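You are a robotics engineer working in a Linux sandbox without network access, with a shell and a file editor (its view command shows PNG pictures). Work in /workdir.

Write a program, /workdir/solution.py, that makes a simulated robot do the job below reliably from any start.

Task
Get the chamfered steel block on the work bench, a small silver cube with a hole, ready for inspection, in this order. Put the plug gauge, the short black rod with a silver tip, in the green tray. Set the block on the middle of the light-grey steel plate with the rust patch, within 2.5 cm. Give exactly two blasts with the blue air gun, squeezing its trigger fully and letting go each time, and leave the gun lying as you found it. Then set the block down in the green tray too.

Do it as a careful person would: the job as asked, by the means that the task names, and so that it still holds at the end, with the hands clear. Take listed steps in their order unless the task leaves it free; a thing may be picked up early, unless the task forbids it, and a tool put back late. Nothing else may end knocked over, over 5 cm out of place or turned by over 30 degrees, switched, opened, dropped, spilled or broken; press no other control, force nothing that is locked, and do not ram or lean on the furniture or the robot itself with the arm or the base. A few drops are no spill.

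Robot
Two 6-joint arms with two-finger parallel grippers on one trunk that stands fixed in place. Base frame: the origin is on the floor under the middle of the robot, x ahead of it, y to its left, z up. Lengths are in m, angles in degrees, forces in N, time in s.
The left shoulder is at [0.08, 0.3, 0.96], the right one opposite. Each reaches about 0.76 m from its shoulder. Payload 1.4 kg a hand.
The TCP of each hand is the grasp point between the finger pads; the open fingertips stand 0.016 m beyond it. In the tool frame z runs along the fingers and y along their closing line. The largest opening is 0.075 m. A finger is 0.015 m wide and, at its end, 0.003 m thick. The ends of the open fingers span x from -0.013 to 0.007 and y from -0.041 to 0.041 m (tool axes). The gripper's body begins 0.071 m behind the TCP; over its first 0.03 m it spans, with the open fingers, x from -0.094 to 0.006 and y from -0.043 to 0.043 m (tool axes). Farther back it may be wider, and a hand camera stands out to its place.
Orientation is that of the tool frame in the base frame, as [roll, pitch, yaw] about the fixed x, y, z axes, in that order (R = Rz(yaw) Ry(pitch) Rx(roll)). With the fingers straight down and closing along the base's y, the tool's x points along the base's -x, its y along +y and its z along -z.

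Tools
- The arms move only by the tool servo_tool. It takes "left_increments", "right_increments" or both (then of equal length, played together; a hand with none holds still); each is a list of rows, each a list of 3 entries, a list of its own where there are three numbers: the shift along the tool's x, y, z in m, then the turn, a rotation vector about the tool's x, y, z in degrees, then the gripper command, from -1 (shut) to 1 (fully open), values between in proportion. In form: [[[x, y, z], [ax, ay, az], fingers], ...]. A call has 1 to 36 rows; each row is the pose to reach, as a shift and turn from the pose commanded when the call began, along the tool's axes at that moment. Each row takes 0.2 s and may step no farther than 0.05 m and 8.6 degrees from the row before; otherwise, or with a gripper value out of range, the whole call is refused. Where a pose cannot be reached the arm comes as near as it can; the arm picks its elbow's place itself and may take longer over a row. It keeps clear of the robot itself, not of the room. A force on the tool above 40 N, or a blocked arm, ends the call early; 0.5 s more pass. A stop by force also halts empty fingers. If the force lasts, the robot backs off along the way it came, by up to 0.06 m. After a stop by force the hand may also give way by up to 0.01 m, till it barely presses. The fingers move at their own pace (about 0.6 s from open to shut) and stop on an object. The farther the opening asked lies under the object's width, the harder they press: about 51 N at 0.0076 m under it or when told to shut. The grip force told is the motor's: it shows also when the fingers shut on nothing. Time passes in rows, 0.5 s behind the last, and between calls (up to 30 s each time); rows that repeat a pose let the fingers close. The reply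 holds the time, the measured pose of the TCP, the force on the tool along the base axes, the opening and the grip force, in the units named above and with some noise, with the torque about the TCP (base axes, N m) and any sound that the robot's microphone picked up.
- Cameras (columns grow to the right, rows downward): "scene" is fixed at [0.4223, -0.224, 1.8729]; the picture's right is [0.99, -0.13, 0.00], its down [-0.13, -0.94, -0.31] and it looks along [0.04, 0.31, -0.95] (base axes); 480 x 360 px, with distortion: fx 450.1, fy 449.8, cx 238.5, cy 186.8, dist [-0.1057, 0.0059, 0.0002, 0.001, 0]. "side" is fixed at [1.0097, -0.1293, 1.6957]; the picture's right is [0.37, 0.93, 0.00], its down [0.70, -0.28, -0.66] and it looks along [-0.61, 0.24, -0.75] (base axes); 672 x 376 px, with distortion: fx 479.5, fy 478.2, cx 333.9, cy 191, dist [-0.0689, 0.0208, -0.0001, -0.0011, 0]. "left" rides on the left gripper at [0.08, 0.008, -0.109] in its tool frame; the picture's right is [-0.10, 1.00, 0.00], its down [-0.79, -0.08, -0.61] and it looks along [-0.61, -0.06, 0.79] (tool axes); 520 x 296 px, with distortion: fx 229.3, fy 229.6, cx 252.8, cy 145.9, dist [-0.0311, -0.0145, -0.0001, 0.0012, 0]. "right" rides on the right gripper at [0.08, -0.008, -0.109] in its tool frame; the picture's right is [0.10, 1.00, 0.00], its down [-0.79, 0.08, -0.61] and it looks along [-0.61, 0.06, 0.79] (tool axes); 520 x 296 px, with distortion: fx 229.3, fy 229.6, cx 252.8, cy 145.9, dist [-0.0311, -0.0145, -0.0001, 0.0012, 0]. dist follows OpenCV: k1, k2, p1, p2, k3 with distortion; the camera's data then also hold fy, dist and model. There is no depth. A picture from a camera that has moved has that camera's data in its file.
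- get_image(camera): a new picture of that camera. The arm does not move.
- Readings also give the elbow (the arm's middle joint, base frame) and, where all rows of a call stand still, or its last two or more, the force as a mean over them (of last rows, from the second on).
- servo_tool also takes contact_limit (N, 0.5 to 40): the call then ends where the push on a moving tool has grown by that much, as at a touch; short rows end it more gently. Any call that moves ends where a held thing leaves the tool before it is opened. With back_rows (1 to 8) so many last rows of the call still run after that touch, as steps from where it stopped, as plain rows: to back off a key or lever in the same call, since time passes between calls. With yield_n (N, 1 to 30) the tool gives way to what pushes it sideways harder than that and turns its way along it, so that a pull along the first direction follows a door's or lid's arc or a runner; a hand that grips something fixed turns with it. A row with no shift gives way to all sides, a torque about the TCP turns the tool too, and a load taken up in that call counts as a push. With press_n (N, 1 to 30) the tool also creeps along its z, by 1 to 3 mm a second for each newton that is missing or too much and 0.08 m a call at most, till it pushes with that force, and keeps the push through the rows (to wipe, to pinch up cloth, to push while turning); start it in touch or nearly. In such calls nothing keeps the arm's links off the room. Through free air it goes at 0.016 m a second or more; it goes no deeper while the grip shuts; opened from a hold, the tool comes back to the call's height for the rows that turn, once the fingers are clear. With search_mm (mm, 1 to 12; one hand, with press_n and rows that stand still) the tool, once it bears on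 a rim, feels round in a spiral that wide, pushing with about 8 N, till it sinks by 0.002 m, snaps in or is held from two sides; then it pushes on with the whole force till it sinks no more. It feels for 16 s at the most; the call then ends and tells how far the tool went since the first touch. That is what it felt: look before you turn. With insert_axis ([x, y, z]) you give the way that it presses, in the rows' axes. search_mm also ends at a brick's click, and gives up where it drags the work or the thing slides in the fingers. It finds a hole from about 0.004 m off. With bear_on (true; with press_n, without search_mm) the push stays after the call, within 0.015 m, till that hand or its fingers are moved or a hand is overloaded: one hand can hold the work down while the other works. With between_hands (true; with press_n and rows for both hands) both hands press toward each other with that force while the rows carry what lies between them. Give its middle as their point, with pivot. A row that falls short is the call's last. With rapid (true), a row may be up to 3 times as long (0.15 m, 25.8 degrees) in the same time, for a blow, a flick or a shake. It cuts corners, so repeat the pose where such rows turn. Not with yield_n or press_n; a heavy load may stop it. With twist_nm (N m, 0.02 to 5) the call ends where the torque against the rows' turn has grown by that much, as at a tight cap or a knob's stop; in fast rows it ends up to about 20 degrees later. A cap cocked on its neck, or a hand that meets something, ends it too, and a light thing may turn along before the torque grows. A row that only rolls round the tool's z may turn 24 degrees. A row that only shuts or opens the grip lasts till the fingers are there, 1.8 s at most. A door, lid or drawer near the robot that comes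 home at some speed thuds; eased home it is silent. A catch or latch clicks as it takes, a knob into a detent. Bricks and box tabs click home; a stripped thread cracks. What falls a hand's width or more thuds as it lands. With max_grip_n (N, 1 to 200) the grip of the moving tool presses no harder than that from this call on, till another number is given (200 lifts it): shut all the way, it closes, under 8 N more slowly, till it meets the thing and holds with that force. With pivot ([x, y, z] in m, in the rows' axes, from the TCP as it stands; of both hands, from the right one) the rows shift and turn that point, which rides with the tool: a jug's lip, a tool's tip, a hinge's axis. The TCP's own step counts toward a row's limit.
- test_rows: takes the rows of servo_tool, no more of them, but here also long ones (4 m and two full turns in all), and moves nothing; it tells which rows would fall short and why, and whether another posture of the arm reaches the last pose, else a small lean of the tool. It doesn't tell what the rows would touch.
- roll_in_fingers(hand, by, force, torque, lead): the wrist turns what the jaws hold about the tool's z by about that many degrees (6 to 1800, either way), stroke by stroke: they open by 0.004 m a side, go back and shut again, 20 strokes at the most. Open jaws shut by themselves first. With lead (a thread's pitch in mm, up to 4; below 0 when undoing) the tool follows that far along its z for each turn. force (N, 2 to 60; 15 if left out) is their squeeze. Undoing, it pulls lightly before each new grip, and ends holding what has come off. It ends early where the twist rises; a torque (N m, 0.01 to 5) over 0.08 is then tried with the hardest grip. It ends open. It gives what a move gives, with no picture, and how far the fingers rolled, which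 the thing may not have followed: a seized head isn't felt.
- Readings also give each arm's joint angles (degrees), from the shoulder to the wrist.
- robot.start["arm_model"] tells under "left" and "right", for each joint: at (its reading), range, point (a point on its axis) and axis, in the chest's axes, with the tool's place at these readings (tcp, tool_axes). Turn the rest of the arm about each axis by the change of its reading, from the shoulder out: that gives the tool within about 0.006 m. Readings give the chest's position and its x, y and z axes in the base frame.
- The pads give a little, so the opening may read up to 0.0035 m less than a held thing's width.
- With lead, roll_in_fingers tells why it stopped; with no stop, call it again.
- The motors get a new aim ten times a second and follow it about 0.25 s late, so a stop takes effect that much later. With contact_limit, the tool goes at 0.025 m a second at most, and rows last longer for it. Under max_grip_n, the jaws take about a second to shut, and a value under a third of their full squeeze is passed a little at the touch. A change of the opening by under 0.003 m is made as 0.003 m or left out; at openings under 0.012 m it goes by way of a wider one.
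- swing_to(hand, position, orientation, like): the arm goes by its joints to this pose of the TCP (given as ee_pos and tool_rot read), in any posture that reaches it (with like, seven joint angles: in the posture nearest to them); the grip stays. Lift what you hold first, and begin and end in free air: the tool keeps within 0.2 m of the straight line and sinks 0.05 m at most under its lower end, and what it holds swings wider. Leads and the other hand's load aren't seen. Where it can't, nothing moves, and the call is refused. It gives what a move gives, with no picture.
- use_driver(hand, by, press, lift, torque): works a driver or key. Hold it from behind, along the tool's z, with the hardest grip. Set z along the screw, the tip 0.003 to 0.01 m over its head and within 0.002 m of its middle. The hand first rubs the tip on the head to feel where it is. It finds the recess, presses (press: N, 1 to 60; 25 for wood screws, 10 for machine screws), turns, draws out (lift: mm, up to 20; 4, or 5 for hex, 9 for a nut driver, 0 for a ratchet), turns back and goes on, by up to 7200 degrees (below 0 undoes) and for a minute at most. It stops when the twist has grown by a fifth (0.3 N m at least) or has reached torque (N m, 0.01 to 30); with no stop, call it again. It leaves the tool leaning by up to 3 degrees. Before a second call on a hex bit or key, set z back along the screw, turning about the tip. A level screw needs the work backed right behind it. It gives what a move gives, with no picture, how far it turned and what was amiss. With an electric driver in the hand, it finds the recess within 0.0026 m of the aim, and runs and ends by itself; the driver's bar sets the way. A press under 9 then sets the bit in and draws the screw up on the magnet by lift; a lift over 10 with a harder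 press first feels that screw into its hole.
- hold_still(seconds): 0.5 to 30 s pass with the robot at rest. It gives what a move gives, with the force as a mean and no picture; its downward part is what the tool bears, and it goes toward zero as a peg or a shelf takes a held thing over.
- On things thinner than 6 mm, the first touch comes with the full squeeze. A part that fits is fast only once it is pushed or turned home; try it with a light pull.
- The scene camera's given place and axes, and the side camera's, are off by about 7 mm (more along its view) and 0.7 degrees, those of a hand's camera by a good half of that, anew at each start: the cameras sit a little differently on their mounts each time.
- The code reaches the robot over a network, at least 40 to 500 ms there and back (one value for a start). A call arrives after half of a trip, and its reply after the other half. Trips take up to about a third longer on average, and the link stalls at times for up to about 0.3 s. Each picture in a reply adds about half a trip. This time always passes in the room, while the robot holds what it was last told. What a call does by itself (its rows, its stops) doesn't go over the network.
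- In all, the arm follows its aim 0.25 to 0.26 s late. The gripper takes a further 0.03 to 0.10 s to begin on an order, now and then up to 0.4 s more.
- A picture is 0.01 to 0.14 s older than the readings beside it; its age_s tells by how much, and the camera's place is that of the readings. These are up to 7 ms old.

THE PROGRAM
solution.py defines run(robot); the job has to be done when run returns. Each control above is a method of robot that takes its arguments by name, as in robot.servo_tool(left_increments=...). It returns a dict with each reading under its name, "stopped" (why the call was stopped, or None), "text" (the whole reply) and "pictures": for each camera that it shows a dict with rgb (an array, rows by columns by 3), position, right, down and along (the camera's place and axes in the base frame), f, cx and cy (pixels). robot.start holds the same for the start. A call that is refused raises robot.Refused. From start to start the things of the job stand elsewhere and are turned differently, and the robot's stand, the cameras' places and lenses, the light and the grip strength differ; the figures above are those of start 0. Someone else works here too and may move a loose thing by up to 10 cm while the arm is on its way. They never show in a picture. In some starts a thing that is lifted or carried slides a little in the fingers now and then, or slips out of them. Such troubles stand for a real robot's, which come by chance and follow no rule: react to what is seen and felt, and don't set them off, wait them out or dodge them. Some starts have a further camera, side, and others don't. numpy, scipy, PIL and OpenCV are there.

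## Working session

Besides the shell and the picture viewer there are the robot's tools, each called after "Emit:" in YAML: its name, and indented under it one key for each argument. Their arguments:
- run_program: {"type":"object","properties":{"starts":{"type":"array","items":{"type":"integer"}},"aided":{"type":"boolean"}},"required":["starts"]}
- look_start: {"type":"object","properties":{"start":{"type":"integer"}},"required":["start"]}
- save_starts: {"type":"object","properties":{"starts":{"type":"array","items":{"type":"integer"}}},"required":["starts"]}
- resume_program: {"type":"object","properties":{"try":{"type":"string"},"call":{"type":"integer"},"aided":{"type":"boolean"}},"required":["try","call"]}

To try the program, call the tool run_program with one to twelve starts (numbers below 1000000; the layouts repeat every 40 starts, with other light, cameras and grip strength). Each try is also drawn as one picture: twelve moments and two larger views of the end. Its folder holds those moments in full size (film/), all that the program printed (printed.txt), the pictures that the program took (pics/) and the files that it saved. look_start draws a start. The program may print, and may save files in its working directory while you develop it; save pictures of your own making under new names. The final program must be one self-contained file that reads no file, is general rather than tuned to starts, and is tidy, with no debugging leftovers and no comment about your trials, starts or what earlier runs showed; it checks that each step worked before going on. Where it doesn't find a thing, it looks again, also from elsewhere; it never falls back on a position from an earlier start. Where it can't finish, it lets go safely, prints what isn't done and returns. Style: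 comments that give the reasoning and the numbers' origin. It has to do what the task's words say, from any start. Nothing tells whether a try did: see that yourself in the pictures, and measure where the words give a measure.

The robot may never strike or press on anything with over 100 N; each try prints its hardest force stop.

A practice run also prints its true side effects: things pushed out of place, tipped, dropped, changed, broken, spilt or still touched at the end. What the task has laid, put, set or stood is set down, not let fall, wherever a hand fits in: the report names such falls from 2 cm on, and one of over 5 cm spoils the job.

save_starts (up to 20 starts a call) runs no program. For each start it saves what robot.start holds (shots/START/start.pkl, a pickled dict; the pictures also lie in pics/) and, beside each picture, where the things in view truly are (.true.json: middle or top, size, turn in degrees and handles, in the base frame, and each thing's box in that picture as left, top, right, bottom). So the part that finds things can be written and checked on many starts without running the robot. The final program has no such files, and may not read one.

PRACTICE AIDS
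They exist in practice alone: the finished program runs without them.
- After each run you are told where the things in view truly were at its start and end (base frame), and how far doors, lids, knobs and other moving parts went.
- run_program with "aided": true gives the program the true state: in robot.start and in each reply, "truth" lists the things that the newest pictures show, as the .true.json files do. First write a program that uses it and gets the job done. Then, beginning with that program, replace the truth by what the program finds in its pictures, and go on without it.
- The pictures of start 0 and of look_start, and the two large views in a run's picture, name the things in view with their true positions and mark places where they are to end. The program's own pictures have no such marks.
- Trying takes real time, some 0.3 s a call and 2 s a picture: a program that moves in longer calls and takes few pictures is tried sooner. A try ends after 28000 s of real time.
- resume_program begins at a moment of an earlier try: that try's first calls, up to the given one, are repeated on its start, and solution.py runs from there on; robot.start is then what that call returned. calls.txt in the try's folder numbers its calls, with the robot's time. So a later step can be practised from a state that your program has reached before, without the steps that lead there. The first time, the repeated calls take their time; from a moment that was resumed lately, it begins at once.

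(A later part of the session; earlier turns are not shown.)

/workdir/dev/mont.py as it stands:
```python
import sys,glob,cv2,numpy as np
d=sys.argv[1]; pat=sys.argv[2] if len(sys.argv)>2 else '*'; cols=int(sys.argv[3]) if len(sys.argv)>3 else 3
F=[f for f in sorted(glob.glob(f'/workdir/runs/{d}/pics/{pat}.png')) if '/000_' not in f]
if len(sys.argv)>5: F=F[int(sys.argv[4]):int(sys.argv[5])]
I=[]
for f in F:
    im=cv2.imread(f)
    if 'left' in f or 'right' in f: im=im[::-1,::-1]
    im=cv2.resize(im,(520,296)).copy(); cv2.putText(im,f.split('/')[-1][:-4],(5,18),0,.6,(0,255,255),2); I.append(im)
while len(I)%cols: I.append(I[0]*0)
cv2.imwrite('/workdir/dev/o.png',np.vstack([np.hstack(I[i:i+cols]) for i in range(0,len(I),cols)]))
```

View /workdir/dev/o.png

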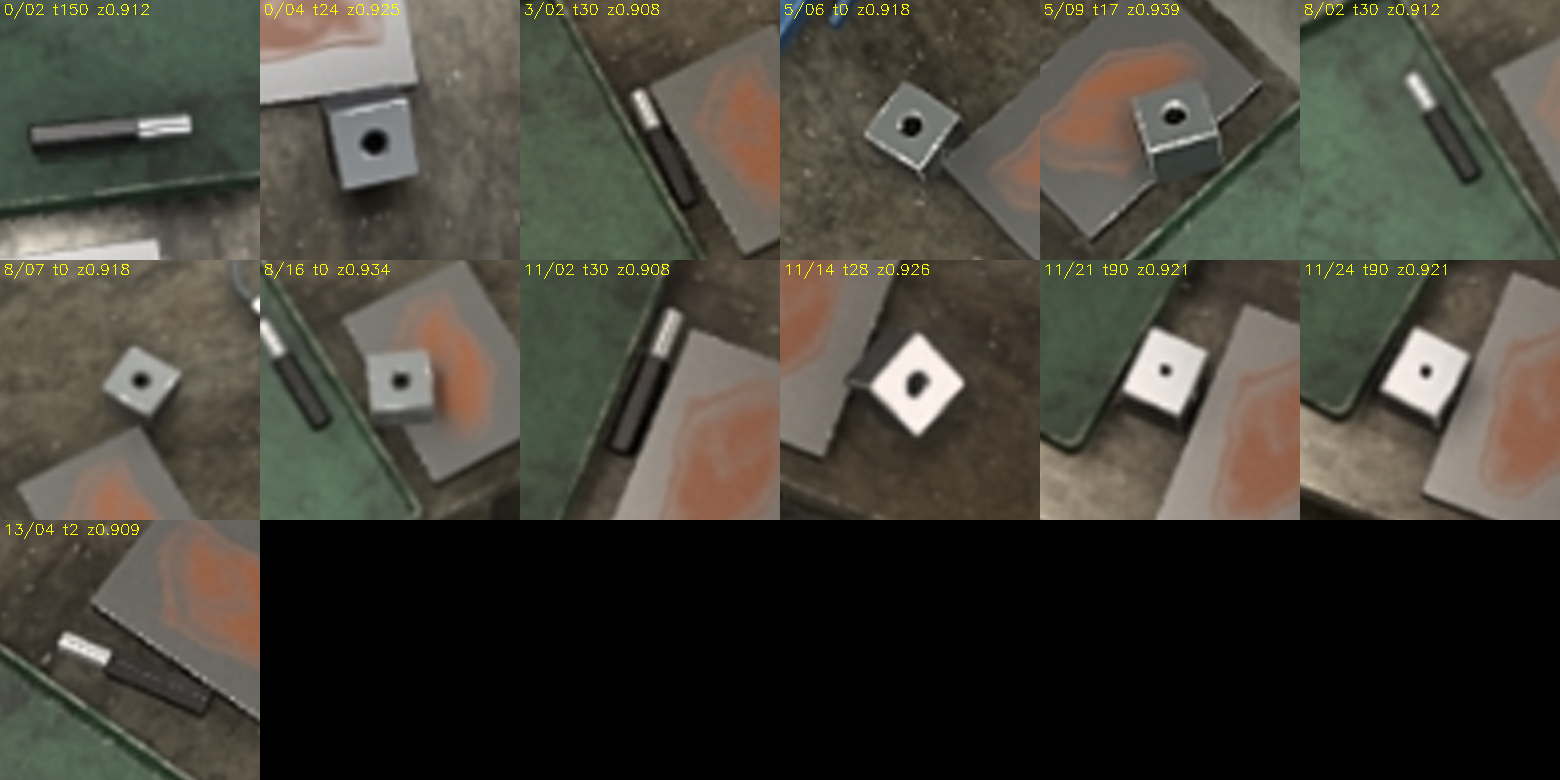

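```bash
cd /workdir; grep -n -A19 'cost 30.4' runs/013_start3/log.txt | cut -c1-175 | grep -v TRUTH;  grep -A16 'cost 24.6' runs/013_start3/log.txt | cut -c1-175 | grep -v TRUTH; echo; grep -B3 -A3 'passed its limit' runs/013_start11/log.txt | cut -c1-200; cd dev; python3 mont.py 013_start3 '*left*' 3 3 9
```

```text
54:PLAN plug gauge tray left cost 30.4 tilt 40 grasp [28. -2. 19.] spot [45. 15.  4.] swing -21 open 18
55-  move l t123.3 at [ 493.1    4.1 1033.9] tilt 40.2 lead [ 0.  0. -5.] op 74.9  err [0.6 0.4 3.9] 0.9
56-  move l t124.8 at [492.8   3.9 973.2] tilt 38.9 lead [-0. -0.  6.] op 74.9  err [  0.3   0.2 -10.7] 1.5
57- look True 202 [ 0.9  1.2 -0.9] [-4.  3.  1.]
58- fit plug gauge [0. 1. 0.] -2 s0.55
59-  move l t128.9 at [521.    5.8 963.8] tilt 41.6 lead [ 1. -0. -8.] op 74.9  err [-0.4  0.2 14.4] 2.1
60- look True 198 [-0.9 -1.1  0.6] [-4.  3.  1.]
61- fit plug gauge [-2.  3.  0.] -4 s0.44
63- fingers 0.018 l t135.2 at [520.2   4.5 960.4] tilt 41.1 lead [ 0. -0. -4.] op 17.9  0.1 
64-  move l t136.7 at [531.    7.1 935.8] tilt 39.8 lead [ 2. -1. -4.] op 17.9  err [-1.9  0.7  0.1] 0.2
65-  move l t138.0 at [539.1   4.8 932.9] tilt 40.3 lead [  4.   1. -10.] op 17.9  err [-1.5 -2.1  6.5] 0.4
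66-  move l t139.3 at [549.3   3.4 931.8] tilt 41.4 lead [  2.   5. -24.] op 17.9  err [ 2.3 -3.9 13. ] 1.8
67-  move l t140.7 at [552.1   2.5 931.3] tilt 41.9 lead [ -3.   9. -36.] op 17.9  err [ 5.1 -4.8 12.6] 2.2
68-  move l t142.0 at [552.6   2.6 930.3] tilt 41.9 lead [ -9.  14. -48.] op 17.9  err [ 5.7 -4.7 11.6] 2.3
69- fingers 0 l t144.7 at [553.9  -1.3 930.6] tilt 41.9 lead [-10.  18. -49.] op 0.0  40.3 
70- fingers 0.039 l t147.6 at [555.6  -0.2 929.5] tilt 42.6 lead [-12.  17. -47.] op 39.0  0.0 
71-  move l t149.3 at [530.3   1.6 933.8] tilt 39.2 lead [-14.  14.  -2.] op 38.7  err [  1.7   2.6 -45.1] 3.6
72-  move l t150.8 at [512.8  11.6 966.4] tilt 38.9 lead [ 2.  2. 11.] op 39.0  err [-15.7  12.6 -12.5] 4.9
73-  move l t152.1 at [527.4   1.7 992.8] tilt 43.2 lead [ 3. -1. -3.] op 39.0  err [-1.1  2.7 13.9] 0.6
PLAN plug gauge tray left cost 24.6 tilt 40 grasp [28. -2. 19.] spot [45. 15.  4.] swing -14 open 18
  move l t171.6 at [ 494.7   11.6 1032.6] tilt 39.8 lead [ 0. -1. -4.] op 75.0  err [0.8 0.6 2.6] 0.8
  move l t173.1 at [495.6  10.7 974.1] tilt 39.3 lead [-1. -1.  6.] op 75.0  err [ 1.7 -0.3 -9.8] 1.0
 look True 200 [ 1.   1.8 -1. ] [-4.  3.  1.]
 fit plug gauge [-1.  0.  0.] 0 s0.66
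  move l t177.2 at [518.1   9.5 957.5] tilt 40.5 lead [ 4. -1. -2.] op 75.0  err [-4.6  0.1  8.1] 0.7
 look True 173 [-3.  -1.7  2.1] [-5.  3.  4.]
 fit plug gauge [-2.  0.  0.] 0 s0.59
 fingers 0.018 l t182.8 at [517.3   6.5 959.8] tilt 41.1 lead [ 1.  1. -2.] op 18.2  0.0 
  move l t184.3 at [531.9  11.2 936.7] tilt 39.6 lead [ 3. -2. -3.] op 18.2  err [-2.4  2.5  1.1] 0.5
  move l t185.6 at [541.6   6.1 934. ] tilt 40.6 lead [  4.   0. -11.] op 18.2  err [-0.5 -2.2  7.6] 0.7
  move l t187.0 at [549.9   2.7 933.4] tilt 41.6 lead [  2.   6. -26.] op 18.2  err [ 1.5 -5.3 14.7] 1.9
  move l t188.4 at [554.4   2.5 932.4] tilt 42.0 lead [ -4.  11. -40.] op 18.3  err [ 6.  -5.5 13.6] 2.4
  move l t189.7 at [555.9   2.1 931.7] tilt 42.3 lead [-11.  17. -53.] op 18.2  err [ 7.5 -5.9 13. ] 2.6
 fingers 0 l t192.4 at [557.8  -1.8 930.6] tilt 42.6 lead [-13.  20. -52.] op 0.0  37.0 
 fingers 0.039 l t195.1 at [560.9  -0.  926.9] tilt 43.3 lead [-16.  19. -49.] op 38.7  0.0 
  move l t196.8 at [534.6   5.4 937.4] tilt 40.4 lead [-17.  16. -10.] op 38.7  err [  1.    2.8 -38.6] 3.0

 fingers 0 r t417.3 at [573.3  70.8 930.6] tilt 55.2 lead [-3. -3. -5.] op 42.2  58.6 
  move r t418.7 at [565.7  69.1 960. ] tilt 54.6 lead [-3. -5.  9.] op 42.2  err [ -7.7  -1.7 -13.6] 0.7
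  move r t419.8 at [554.9  66.7 956.5] tilt 52.9 lead [ 6. -6. 27.] op 41.8  err [-18.4  -4.  -17.1] 3.6
  move r t420.9 at [551.2  62.5 942.4] tilt 51.8 lead [0. 0. 0.] op 41.8 stopped in row 2 (right hand): the force on the tool passed its limit at 40 N (the readings are from after the stop); the comma
  move r t422.0 at [549.8  62.1 930.8] tilt 51.5 lead [ 1.  0. -0.] op 41.8  err [-1.4 -0.5  0.3] 0.5
  move r t423.1 at [555.3  64.6 932.1] tilt 53.2 lead [ -2.  -1. -14.] op 41.8  err [ 4.1  2.1 13.3] 2.4
 down r t423.1 at [555.3  64.6 932.1] tilt 53.2 lead [ -2.  -1. -14.] op 41.8  dz -10.4
```

View /workdir/dev/o.png

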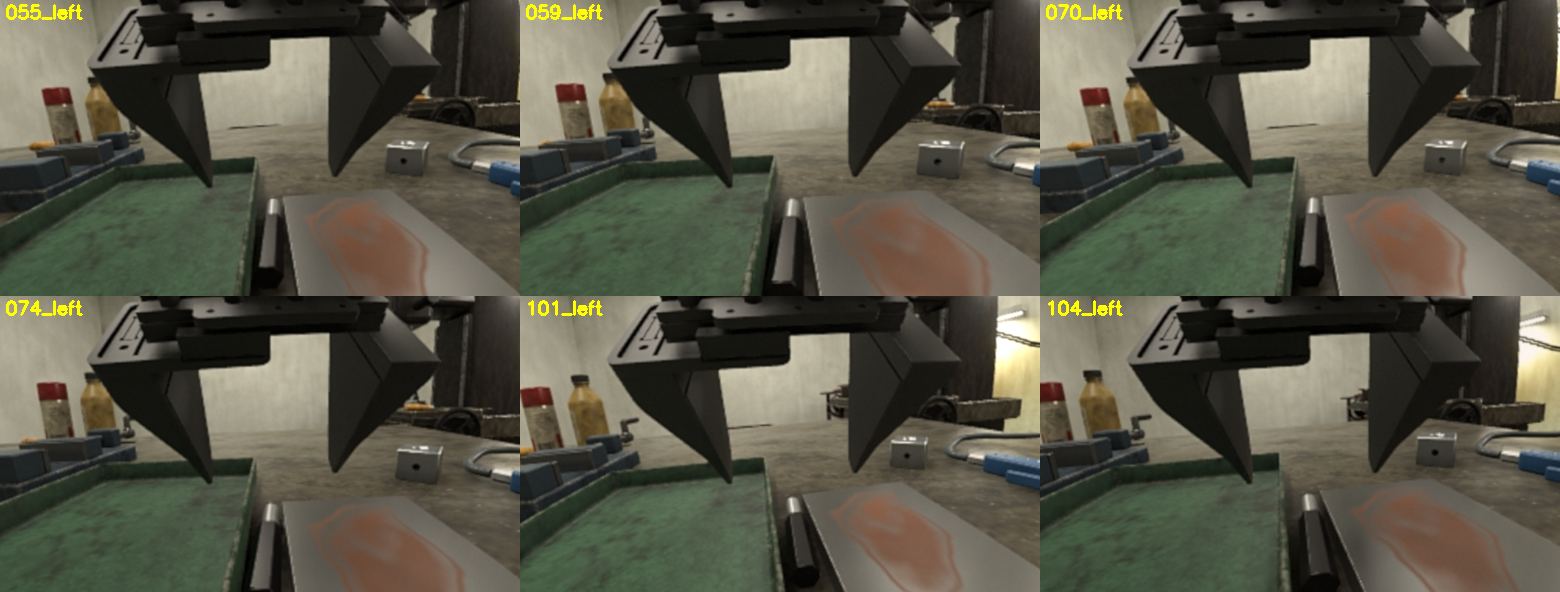

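```bash
cd /workdir; wc -l src/*.py dev/*.py; cat src/p0_head.py src/p1_things.py
```

```text
    62 src/p0_head.py
   140 src/p1_things.py
   188 src/p2_see.py
   109 src/p3_arm.py
   274 src/p4_hand.py
   235 src/p5_plan.py
   232 src/p6_job.py
    22 dev/avg.py
     3 dev/build.py
    26 dev/common.py
    27 dev/drop.py
    73 dev/e.py
    46 dev/exp1.py
    15 dev/exp2.py
    23 dev/exp3.py
    27 dev/exp4.py
    21 dev/exp_lib.py
     7 dev/f1.py
     8 dev/f2.py
    52 dev/f3.py
    17 dev/f4.py
    22 dev/kin.py
    26 dev/lib0.py
    46 dev/log.py
    11 dev/mont.py
     8 dev/r1.py
    25 dev/r2.py
    35 dev/r3.py
    21 dev/reach.py
    74 dev/reg.py
    24 dev/rep.py
     8 dev/sheet.py
     3 dev/src.py
    22 dev/survey.py
    16 dev/t_find.py
    23 dev/t_gauge.py
    32 dev/t_plan.py
    22 dev/t_reg.py
    12 dev/tab.py
    19 dev/z.py
  2056 total
"""Get the steel block ready for inspection.

Order of work: plug gauge into the tray, block onto the plate, two blasts of the air gun,
block into the tray.

The fixed scene camera serves as the map: every thing is found in it by its outline. The arms'
readings are off by several degrees, so each hand finds out where it truly is by matching the
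bench's grain in its own camera with that map. All planning is done in the map's frame.
Lengths are in m and angles in radians, unless a name or a comment says otherwise.
"""
import copy
import re
from dataclasses import dataclass, field, replace

import cv2
import numpy as np
from scipy.spatial.transform import Rotation

MM = 0.001
DEG = np.pi / 180
UP = np.array([0.0, 0.0, 1.0])

# Height of the bench top. It only fixes the plane of the map: the hands measure their own height
# above the real surface with their cameras.
BENCH = 0.900


class Unfinished(Exception):
    """The job can't be carried on; the message says why."""


def turn(axis, angle):
    """Rotation matrices about the x (0), y (1) or z (2) axis, for one angle or an array of them."""
    angle = np.asarray(angle, float)
    i, j = (axis + 1) % 3, (axis + 2) % 3
    matrix = np.zeros(angle.shape + (3, 3))
    matrix[..., axis, axis] = 1
    matrix[..., i, i] = matrix[..., j, j] = np.cos(angle)
    matrix[..., j, i] = np.sin(angle)
    matrix[..., i, j] = -np.sin(angle)
    return matrix


def wrap(angle, period=2 * np.pi):
    return (angle + period / 2) % period - period / 2


def rotation_vector(matrix):
    return Rotation.from_matrix(matrix).as_rotvec()


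def grid(*axes):
    """All combinations of the axes' values, one to a row."""
    return np.stack(np.meshgrid(*axes, indexing="ij"), -1).reshape(-1, len(axes))


def span(half, step):
    """Evenly spaced values from -half to half, with 0 among them."""
    count = int(round(half / step))
    return np.arange(-count, count + 1) * step


# ---------------------------------------------------------------------------------------------
# The things of the job, as sets of convex solids
# ---------------------------------------------------------------------------------------------

@dataclass
class Part:
    """A convex solid; `look` names the colour that sets it off from its surroundings."""
    corners: np.ndarray   # its plan, anticlockwise
    top: float
    vertices: np.ndarray
    look: str


def prism(corners_mm, bottom_mm, top_mm, look=None):
    """The vertices are the top corners, then the bottom ones."""
    vertices = np.array([(x, y, z) for z in (top_mm, bottom_mm) for x, y in corners_mm]) * MM
    return Part(np.array(corners_mm) * MM, top_mm * MM, vertices, look)


def rod(x0, x1, radius, axis_height, look):
    ring = np.arange(8) * np.pi / 4
    vertices = np.array([(x, radius * np.cos(a), axis_height + radius * np.sin(a)) for x in (x0, x1) for a in ring])
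    return Part(np.array(box(x0, x1, -radius, radius)) * MM, (axis_height + radius) * MM, vertices * MM, look)


def box(x0, x1, y0, y1):
    return [(x0, y0), (x1, y0), (x1, y1), (x0, y1)]


@dataclass(eq=False)
class Kind:
    name: str
    parts: list       # what a camera sees of it
    solids: list      # what a hand must keep clear of
    height: float     # level of the outline that is seen from above
    symmetry: float   # it looks the same after this turn
    colour: str       # colour of its middle, if that tells it from other things
    least: float      # outline score below which it counts as not found

    @property
    def width(self):
        return 2 * self.solids[0].corners[:, 1].max()


# Sizes in mm, measured in rectified camera pictures.
_BLOCK = [prism(box(-21, 21, -21, 21), 0, 36, "any")]
_HOLE = prism([(7 * np.cos(a), 7 * np.sin(a)) for a in np.arange(8) * np.pi / 4], 36, 36, "dark")
BLOCK = Kind("block", _BLOCK + [_HOLE], _BLOCK, 0.036, np.pi / 2, None, 0.58)

GAUGE = Kind("plug gauge", [rod(-45, 15, 8.5, 9, "black"), rod(15, 45, 6, 9, "white")],
             [prism(box(-45, 45, -8.5, 8.5), 0, 17)], 0.010, 2 * np.pi, None, 0.77)

_PLATE = [prism(box(-70, 70, -50, 50), 0, 16, "any")]
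PLATE = Kind("plate", _PLATE, _PLATE, 0.016, np.pi, "rust", 0.4)
PLATE_TOP = BENCH + 0.016

TRAY = Kind("tray", [prism(box(-130, 130, -100, 100), 0, 28, "green")],
            [prism(box(*wall), 0, 28) for wall in [(-130, 130, 94, 100), (-130, 130, -100, -94),
                                                   (124, 130, -100, 100), (-130, -124, -100, 100)]],
            0.028, np.pi, "green", 0.4)
TRAY_FLOOR = BENCH + 0.004
TRAY_OUTSIDE = np.array([0.130, 0.100])

# The gun lies on its side. Its origin is the trigger's hinge, with the nozzle along -x.
_GUN = [prism([(-21, -25), (48, -26), (25, -3), (-22, -2)], 3, 19, "blue"),      # barrel
        prism([(48, -27), (111, 4), (101, 26), (25, -3)], 3, 19, "blue"),        # handle
        prism([(4, -2), (64, 33), (60, 39), (25, 19), (-1, 1)], 4, 16, "blue")]  # trigger
GUN = Kind("air gun", _GUN,
           [prism(part.corners / MM, 0, 22) for part in _GUN]
           + [prism(box(-128, -21, -16, -6), 0, 15),                             # nozzle
              prism([(108, 10), (150, 22), (146, 38), (104, 26)], 0, 17)],       # hose coupling
           0.017, 2 * np.pi, None, 0.62)


@dataclass
class Thing:
    """A kind of thing at a place: `at` is the middle of its underside."""
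    kind: Kind
    at: np.ndarray
    yaw: float
    lean: np.ndarray = field(default_factory=lambda: np.eye(3))  # if it has fallen onto an edge
    score: float = 0.0

    def to_map(self, points):
        return self.at + np.asarray(points, float) @ (turn(2, self.yaw) @ self.lean).T

    def to_own(self, points):
        return (np.asarray(points, float) - self.at) @ (turn(2, self.yaw) @ self.lean)

    @property
    def vertices(self):
        return self.to_map(np.vstack([part.vertices for part in self.kind.solids]))

    @property
    def top(self):
        return self.vertices[:, 2].max()

    @property
    def foot(self):
        """Under its middle, level with its lowest corner."""
        return np.array([*self.vertices.mean(0)[:2], self.vertices[:, 2].min()])

    def distance(self, points):
        """Distance of points from its solids (negative inside; a little short near corners)."""
        own = self.to_own(points)
        nearest = np.inf
        for part in self.kind.solids:
            side = np.roll(part.corners, -1, 0) - part.corners
            normals = side[:, ::-1] * [1, -1] / np.linalg.norm(side, axis=1)[:, None]
            beside = (own[..., :2] @ normals.T - (part.corners * normals).sum(1)).max(-1)
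            above = own[..., 2] - part.top
            outside = np.hypot(np.maximum(beside, 0), np.maximum(above, 0))
            nearest = np.minimum(nearest, outside + np.minimum(np.maximum(beside, above), 0))
        return nearest


def gap(first, second):
    """Level distance between two things' middles."""
    return float(np.linalg.norm((first.at - second.at)[:2]))


def rested(thing, supports):
    """The block or the gauge at the height and lean at which its middle lies lowest."""
    if thing.kind is BLOCK:  # the underside is taken 3 mm smaller, as its place is known no better
        underside, slopes = grid(span(0.018, 0.0045), span(0.018, 0.0045), [0]), grid(*[span(0.8, 0.05)] * 2, [0])
    else:
        underside, slopes = grid(span(0.042, 0.003), [0], [0]), grid(span(0.6, 0.02), [0], [0])
    points = Thing(thing.kind, np.array([*thing.at[:2], BENCH]), thing.yaw).to_map(underside)
    ground = np.full(len(points), BENCH)
    for support in supports:
        if support.kind is TRAY:
            ground[(abs(support.to_own(points)[:, :2]) < TRAY_OUTSIDE).all(1)] = TRAY_FLOOR
    for support in supports:
        ground = np.where(support.distance(points) <= 0, np.maximum(ground, support.top), ground)
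    heights = (ground - slopes @ underside.T).max(1)
    best = (heights + MM * np.linalg.norm(slopes, axis=1)).argmin()
    lean = turn(1, -np.arctan(slopes[best, 0])) @ turn(0, np.arctan(slopes[best, 1]))
    return replace(thing, at=np.array([*thing.at[:2], heights[best]]), lean=lean)
```

```bash
cd /workdir; cat src/p2_see.py
```

```text
# ---------------------------------------------------------------------------------------------
# Seeing
# ---------------------------------------------------------------------------------------------

def pick_pixels(image, pixels):
    """Bilinear values of an image at an array of (column, row); 0 outside it."""
    flat = pixels.reshape(-1, pixels.shape[-2], 2).astype(np.float32)
    return cv2.remap(image, flat, None, cv2.INTER_LINEAR).reshape(pixels.shape[:-1] + image.shape[2:])


def colour_maps(rgb, blur):
    """Ratios of the channels, so that neither exposure nor a colour cast moves an edge."""
    red, green, blue = np.moveaxis(np.log(cv2.GaussianBlur(rgb.astype(np.float32), (0, 0), blur) + 12), 2, 0)
    light = (red + green + blue) / 3
    # A lit facet of the black gauge can be as bright as the rust under it, but not as colourful.
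    tinted = 2 * abs(red - green - np.median((red - green)[rgb.any(2)]))
    return {"light": light, "dark": -light, "white": light - tinted, "black": -light - tinted,
            "blue": blue - red, "green": green - (red + blue) / 2, "rust": red - green}


def edge_fields(rgb, blur=0.8):
    """For each look, a field of vectors that point into it and reach length 1 at a clear edge.

    Bare steel may be brighter or darker than the bench. Its field, "any", holds the gradient
    with its angle doubled, which is the same for both.
    """
    slope = {look: cv2.Sobel(image, cv2.CV_32F, 1, 0) / 8 + 1j * cv2.Sobel(image, cv2.CV_32F, 0, 1) / 8
             for look, image in colour_maps(rgb, blur).items()}
    # Slopes per pixel of 0.04 in brightness and 0.02 in colour stand out from grain and noise.
    fields = {look: g / np.hypot(abs(g), 0.02 if look in ("blue", "green") else 0.04) for look, g in slope.items()}
    light, blue = slope["light"], 2 * slope["blue"]
    fields["any"] = (light ** 2 + blue ** 2) / (abs(light) ** 2 + abs(blue) ** 2 + 0.04 ** 2)
    return {look: np.dstack([f.real, f.imag]).astype(np.float32) for look, f in fields.items()}


def field_direction(look, inward):
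    """What the field of this look shows at an edge with these inward normals (complex numbers)."""
    inward = inward / np.maximum(abs(inward), 1e-9)
    direction = inward ** 2 if look == "any" else inward
    return np.stack([direction.real, direction.imag], -1)


class View:
    """A picture with its camera: `axes` has the columns right, down and along."""

    def __init__(self, picture):
        self.rgb = picture["rgb"]
        self.position = np.array(picture["position"], float)
        self.axes = Rotation.from_matrix(
            np.array([picture["right"], picture["down"], picture["along"]]).T).as_matrix()
        self.lens = np.array([[picture["f"], 0, picture["cx"]],
                              [0, picture.get("fy", picture["f"]), picture["cy"]], [0, 0, 1]])
        self.distortion = np.array(picture.get("dist", np.zeros(5)), float)
        self.grey = np.log(self.rgb.astype(np.float32).mean(2) + 10)
        self.fields = edge_fields(self.rgb)
        self.clear = np.ones(self.rgb.shape[:2], np.uint8)  # 0 where the hand's own fingers are

    def placed(self, position, axes):
        view = copy.copy(self)
        view.position, view.axes = position, axes
        return view

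    def project(self, points):
        local = (points - self.position) @ self.axes
        depth = np.maximum(local[..., 2], 1e-3)
        x, y = np.clip(local[..., 0] / depth, -4, 4), np.clip(local[..., 1] / depth, -4, 4)
        k1, k2, p1, p2, k3 = self.distortion
        r2 = np.minimum(x * x + y * y, 2.2)  # the polynomial folds back outside the picture
        radial = 1 + r2 * (k1 + r2 * (k2 + r2 * k3))
        bent = np.stack([x * radial + 2 * p1 * x * y + p2 * (r2 + 2 * x * x),
                         y * radial + p1 * (r2 + 2 * y * y) + 2 * p2 * x * y], -1)
        return bent * np.diag(self.lens)[:2] + self.lens[:2, 2]

    def rays(self):
        """The direction of every pixel, in the camera's own axes."""
        rows, columns = self.rgb.shape[:2]
        pixels = grid(np.arange(rows), np.arange(columns))[:, None, ::-1].astype(np.float32)
        flat = cv2.undistortPoints(pixels, self.lens, self.distortion).reshape(rows, columns, 2)
        return np.dstack([flat, np.ones((rows, columns))])

    def cover(self, mask, points, margin):
        """Clear in a mask the outline of a convex solid, with a margin in pixels."""
        if ((points - self.position) @ self.axes[:, 2]).max() > 0:
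            hull = cv2.convexHull(np.round(self.project(points)).astype(np.int32))
            cv2.fillConvexPoly(mask, hull, 0)
            cv2.polylines(mask, [hull], True, 0, 2 * margin + 1)


def outline(view, thing):
    """The edges of a thing that this view should show.

    For each part: its look, points along the edges, and the field's direction expected there.
    """
    edges = []
    for part in thing.kind.parts:
        vertices = thing.to_map(part.vertices)
        pixels = view.project(vertices).astype(np.float32)
        ring = cv2.convexHull(pixels, returnPoints=False).ravel()
        sides = list(zip(ring, np.roll(ring, -1)))
        if part.look == "any":  # steel shows the whole rim of its top face, too
            count = len(part.corners)
            sides += [(i, (i + 1) % count) for i in range(count)
                      if (i, (i + 1) % count) not in sides and ((i + 1) % count, i) not in sides]
        points, inward = [], []
        for i, j in sides:
            along = complex(*(pixels[j] - pixels[i]))
            count = int(np.clip(abs(along) / 2, 1, 16))
            share = (np.arange(count)[:, None] + 0.5) / count
            points.append(vertices[i] + share * (vertices[j] - vertices[i]))
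            inward += [1j * along] * count
        edges.append((part.look, np.vstack(points), field_direction(part.look, np.array(inward))))
    return edges


def outline_scores(view, thing, shifts):
    """How well the picture bears out the outline (1 at best) for each level shift of the thing."""
    shifts = np.column_stack([shifts, np.zeros(len(shifts))])
    total, weight = 0.0, 0.0
    for look, points, direction in outline(view, thing):
        pixels = view.project(points + shifts[:, None])
        seen = pick_pixels(view.clear, pixels)
        agreement = ((pick_pixels(view.fields[look], pixels) * direction).sum(-1) * seen).sum(1)
        # Up to a third of an outline may be hidden without loss. The root gives a small part,
        # such as the block's hole, more say than its length alone would.
        part_weight = np.sqrt(len(points))
        total += part_weight * agreement / np.maximum(seen.sum(1), len(points) * 2 / 3)
        weight += part_weight
    return total / weight


def best_fit(view, thing, reach, step, turns):
    """The best pose on a grid round the thing's present one."""
    shifts = grid(span(reach, step), span(reach, step))
    fits = []
    for yaw in thing.yaw + np.asarray(turns):
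        scores = outline_scores(view, replace(thing, yaw=yaw), shifts)
        best = scores.argmax()
        fits.append(replace(thing, at=thing.at + [*shifts[best], 0], yaw=yaw, score=float(scores[best])))
    return max(fits, key=lambda fit: fit.score)


def refine(view, thing):
    """Climb to the nearest pose that fits better than all round it."""
    for _ in range(3):
        before, thing = thing, best_fit(view, thing, 0.009, 0.0015, span(6 * DEG, 2 * DEG))
        if gap(before, thing) < 0.006 and abs(before.yaw - thing.yaw) < 3 * DEG:
            break
    return best_fit(view, thing, 0.002, 0.0005, span(2 * DEG, 0.5 * DEG))


# The searched area is what the arms can reach, with room for half a tray round it.
SEARCH_CELL = 0.0025
SEARCH_X = np.arange(0.25, 1.00, SEARCH_CELL)
SEARCH_Y = np.arange(-0.60, 0.60, SEARCH_CELL)


def likely_places(view, kind, count=6):
    """Poses worth a closer look: the view is laid flat and the outline slid over it at each turn."""
    plane = grid(SEARCH_X, SEARCH_Y, [BENCH + kind.height]).reshape(len(SEARCH_X), len(SEARCH_Y), 3)
    flat = pick_pixels(view.rgb, view.project(plane))
    fields = {look: cv2.split(vectors) for look, vectors in edge_fields(flat, 1.0).items()}
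    half = int(max(np.linalg.norm(part.corners, axis=1).max() for part in kind.parts) / SEARCH_CELL) + 2
    best = np.full(plane.shape[:2], -1.0)
    best_yaw = np.zeros_like(best)
    # One step of the turn moves the far end of the outline by less than two cells.
    for yaw in np.linspace(0, kind.symmetry, int(kind.symmetry * half / 1.8), endpoint=False):
        score = 0
        for part in kind.parts:
            corners = (part.corners @ turn(2, yaw)[:2, :2].T / SEARCH_CELL + half)[:, ::-1]
            kernel = np.zeros((2 * half + 1, 2 * half + 1, 2), np.float32)
            for start, end in zip(corners, np.roll(corners, -1, 0)):
                direction = field_direction(part.look, np.array(-1j * complex(*(end - start))))
                cv2.line(kernel, np.round(start).astype(int), np.round(end).astype(int), direction.tolist())
            kernel /= np.linalg.norm(kernel, axis=2).sum() * len(kind.parts)
            for component, weights in zip(fields[part.look], cv2.split(kernel)):
                score = score + cv2.filter2D(component, -1, weights, borderType=cv2.BORDER_CONSTANT)
        best_yaw[score > best] = yaw
        best = np.maximum(best, score)
    if kind.colour:
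        # Rust and green paint lie about 0.15 above the bench's level in their maps.
        tint = colour_maps(flat, 1.0)[kind.colour]
        tinted = np.clip((tint - np.median(tint[flat.any(2)])) / 0.15, 0, 1)
        best *= np.minimum(3 * cv2.GaussianBlur(tinted, (0, 0), half / 4), 1)
    peaks = np.argwhere(best == cv2.dilate(best, np.ones((11, 11))))
    peaks = sorted(peaks, key=lambda peak: -best[tuple(peak)])[:1 if kind.colour else count]
    return [Thing(kind, np.array([SEARCH_X[i], SEARCH_Y[j], BENCH]), best_yaw[i, j]) for i, j in peaks]
```

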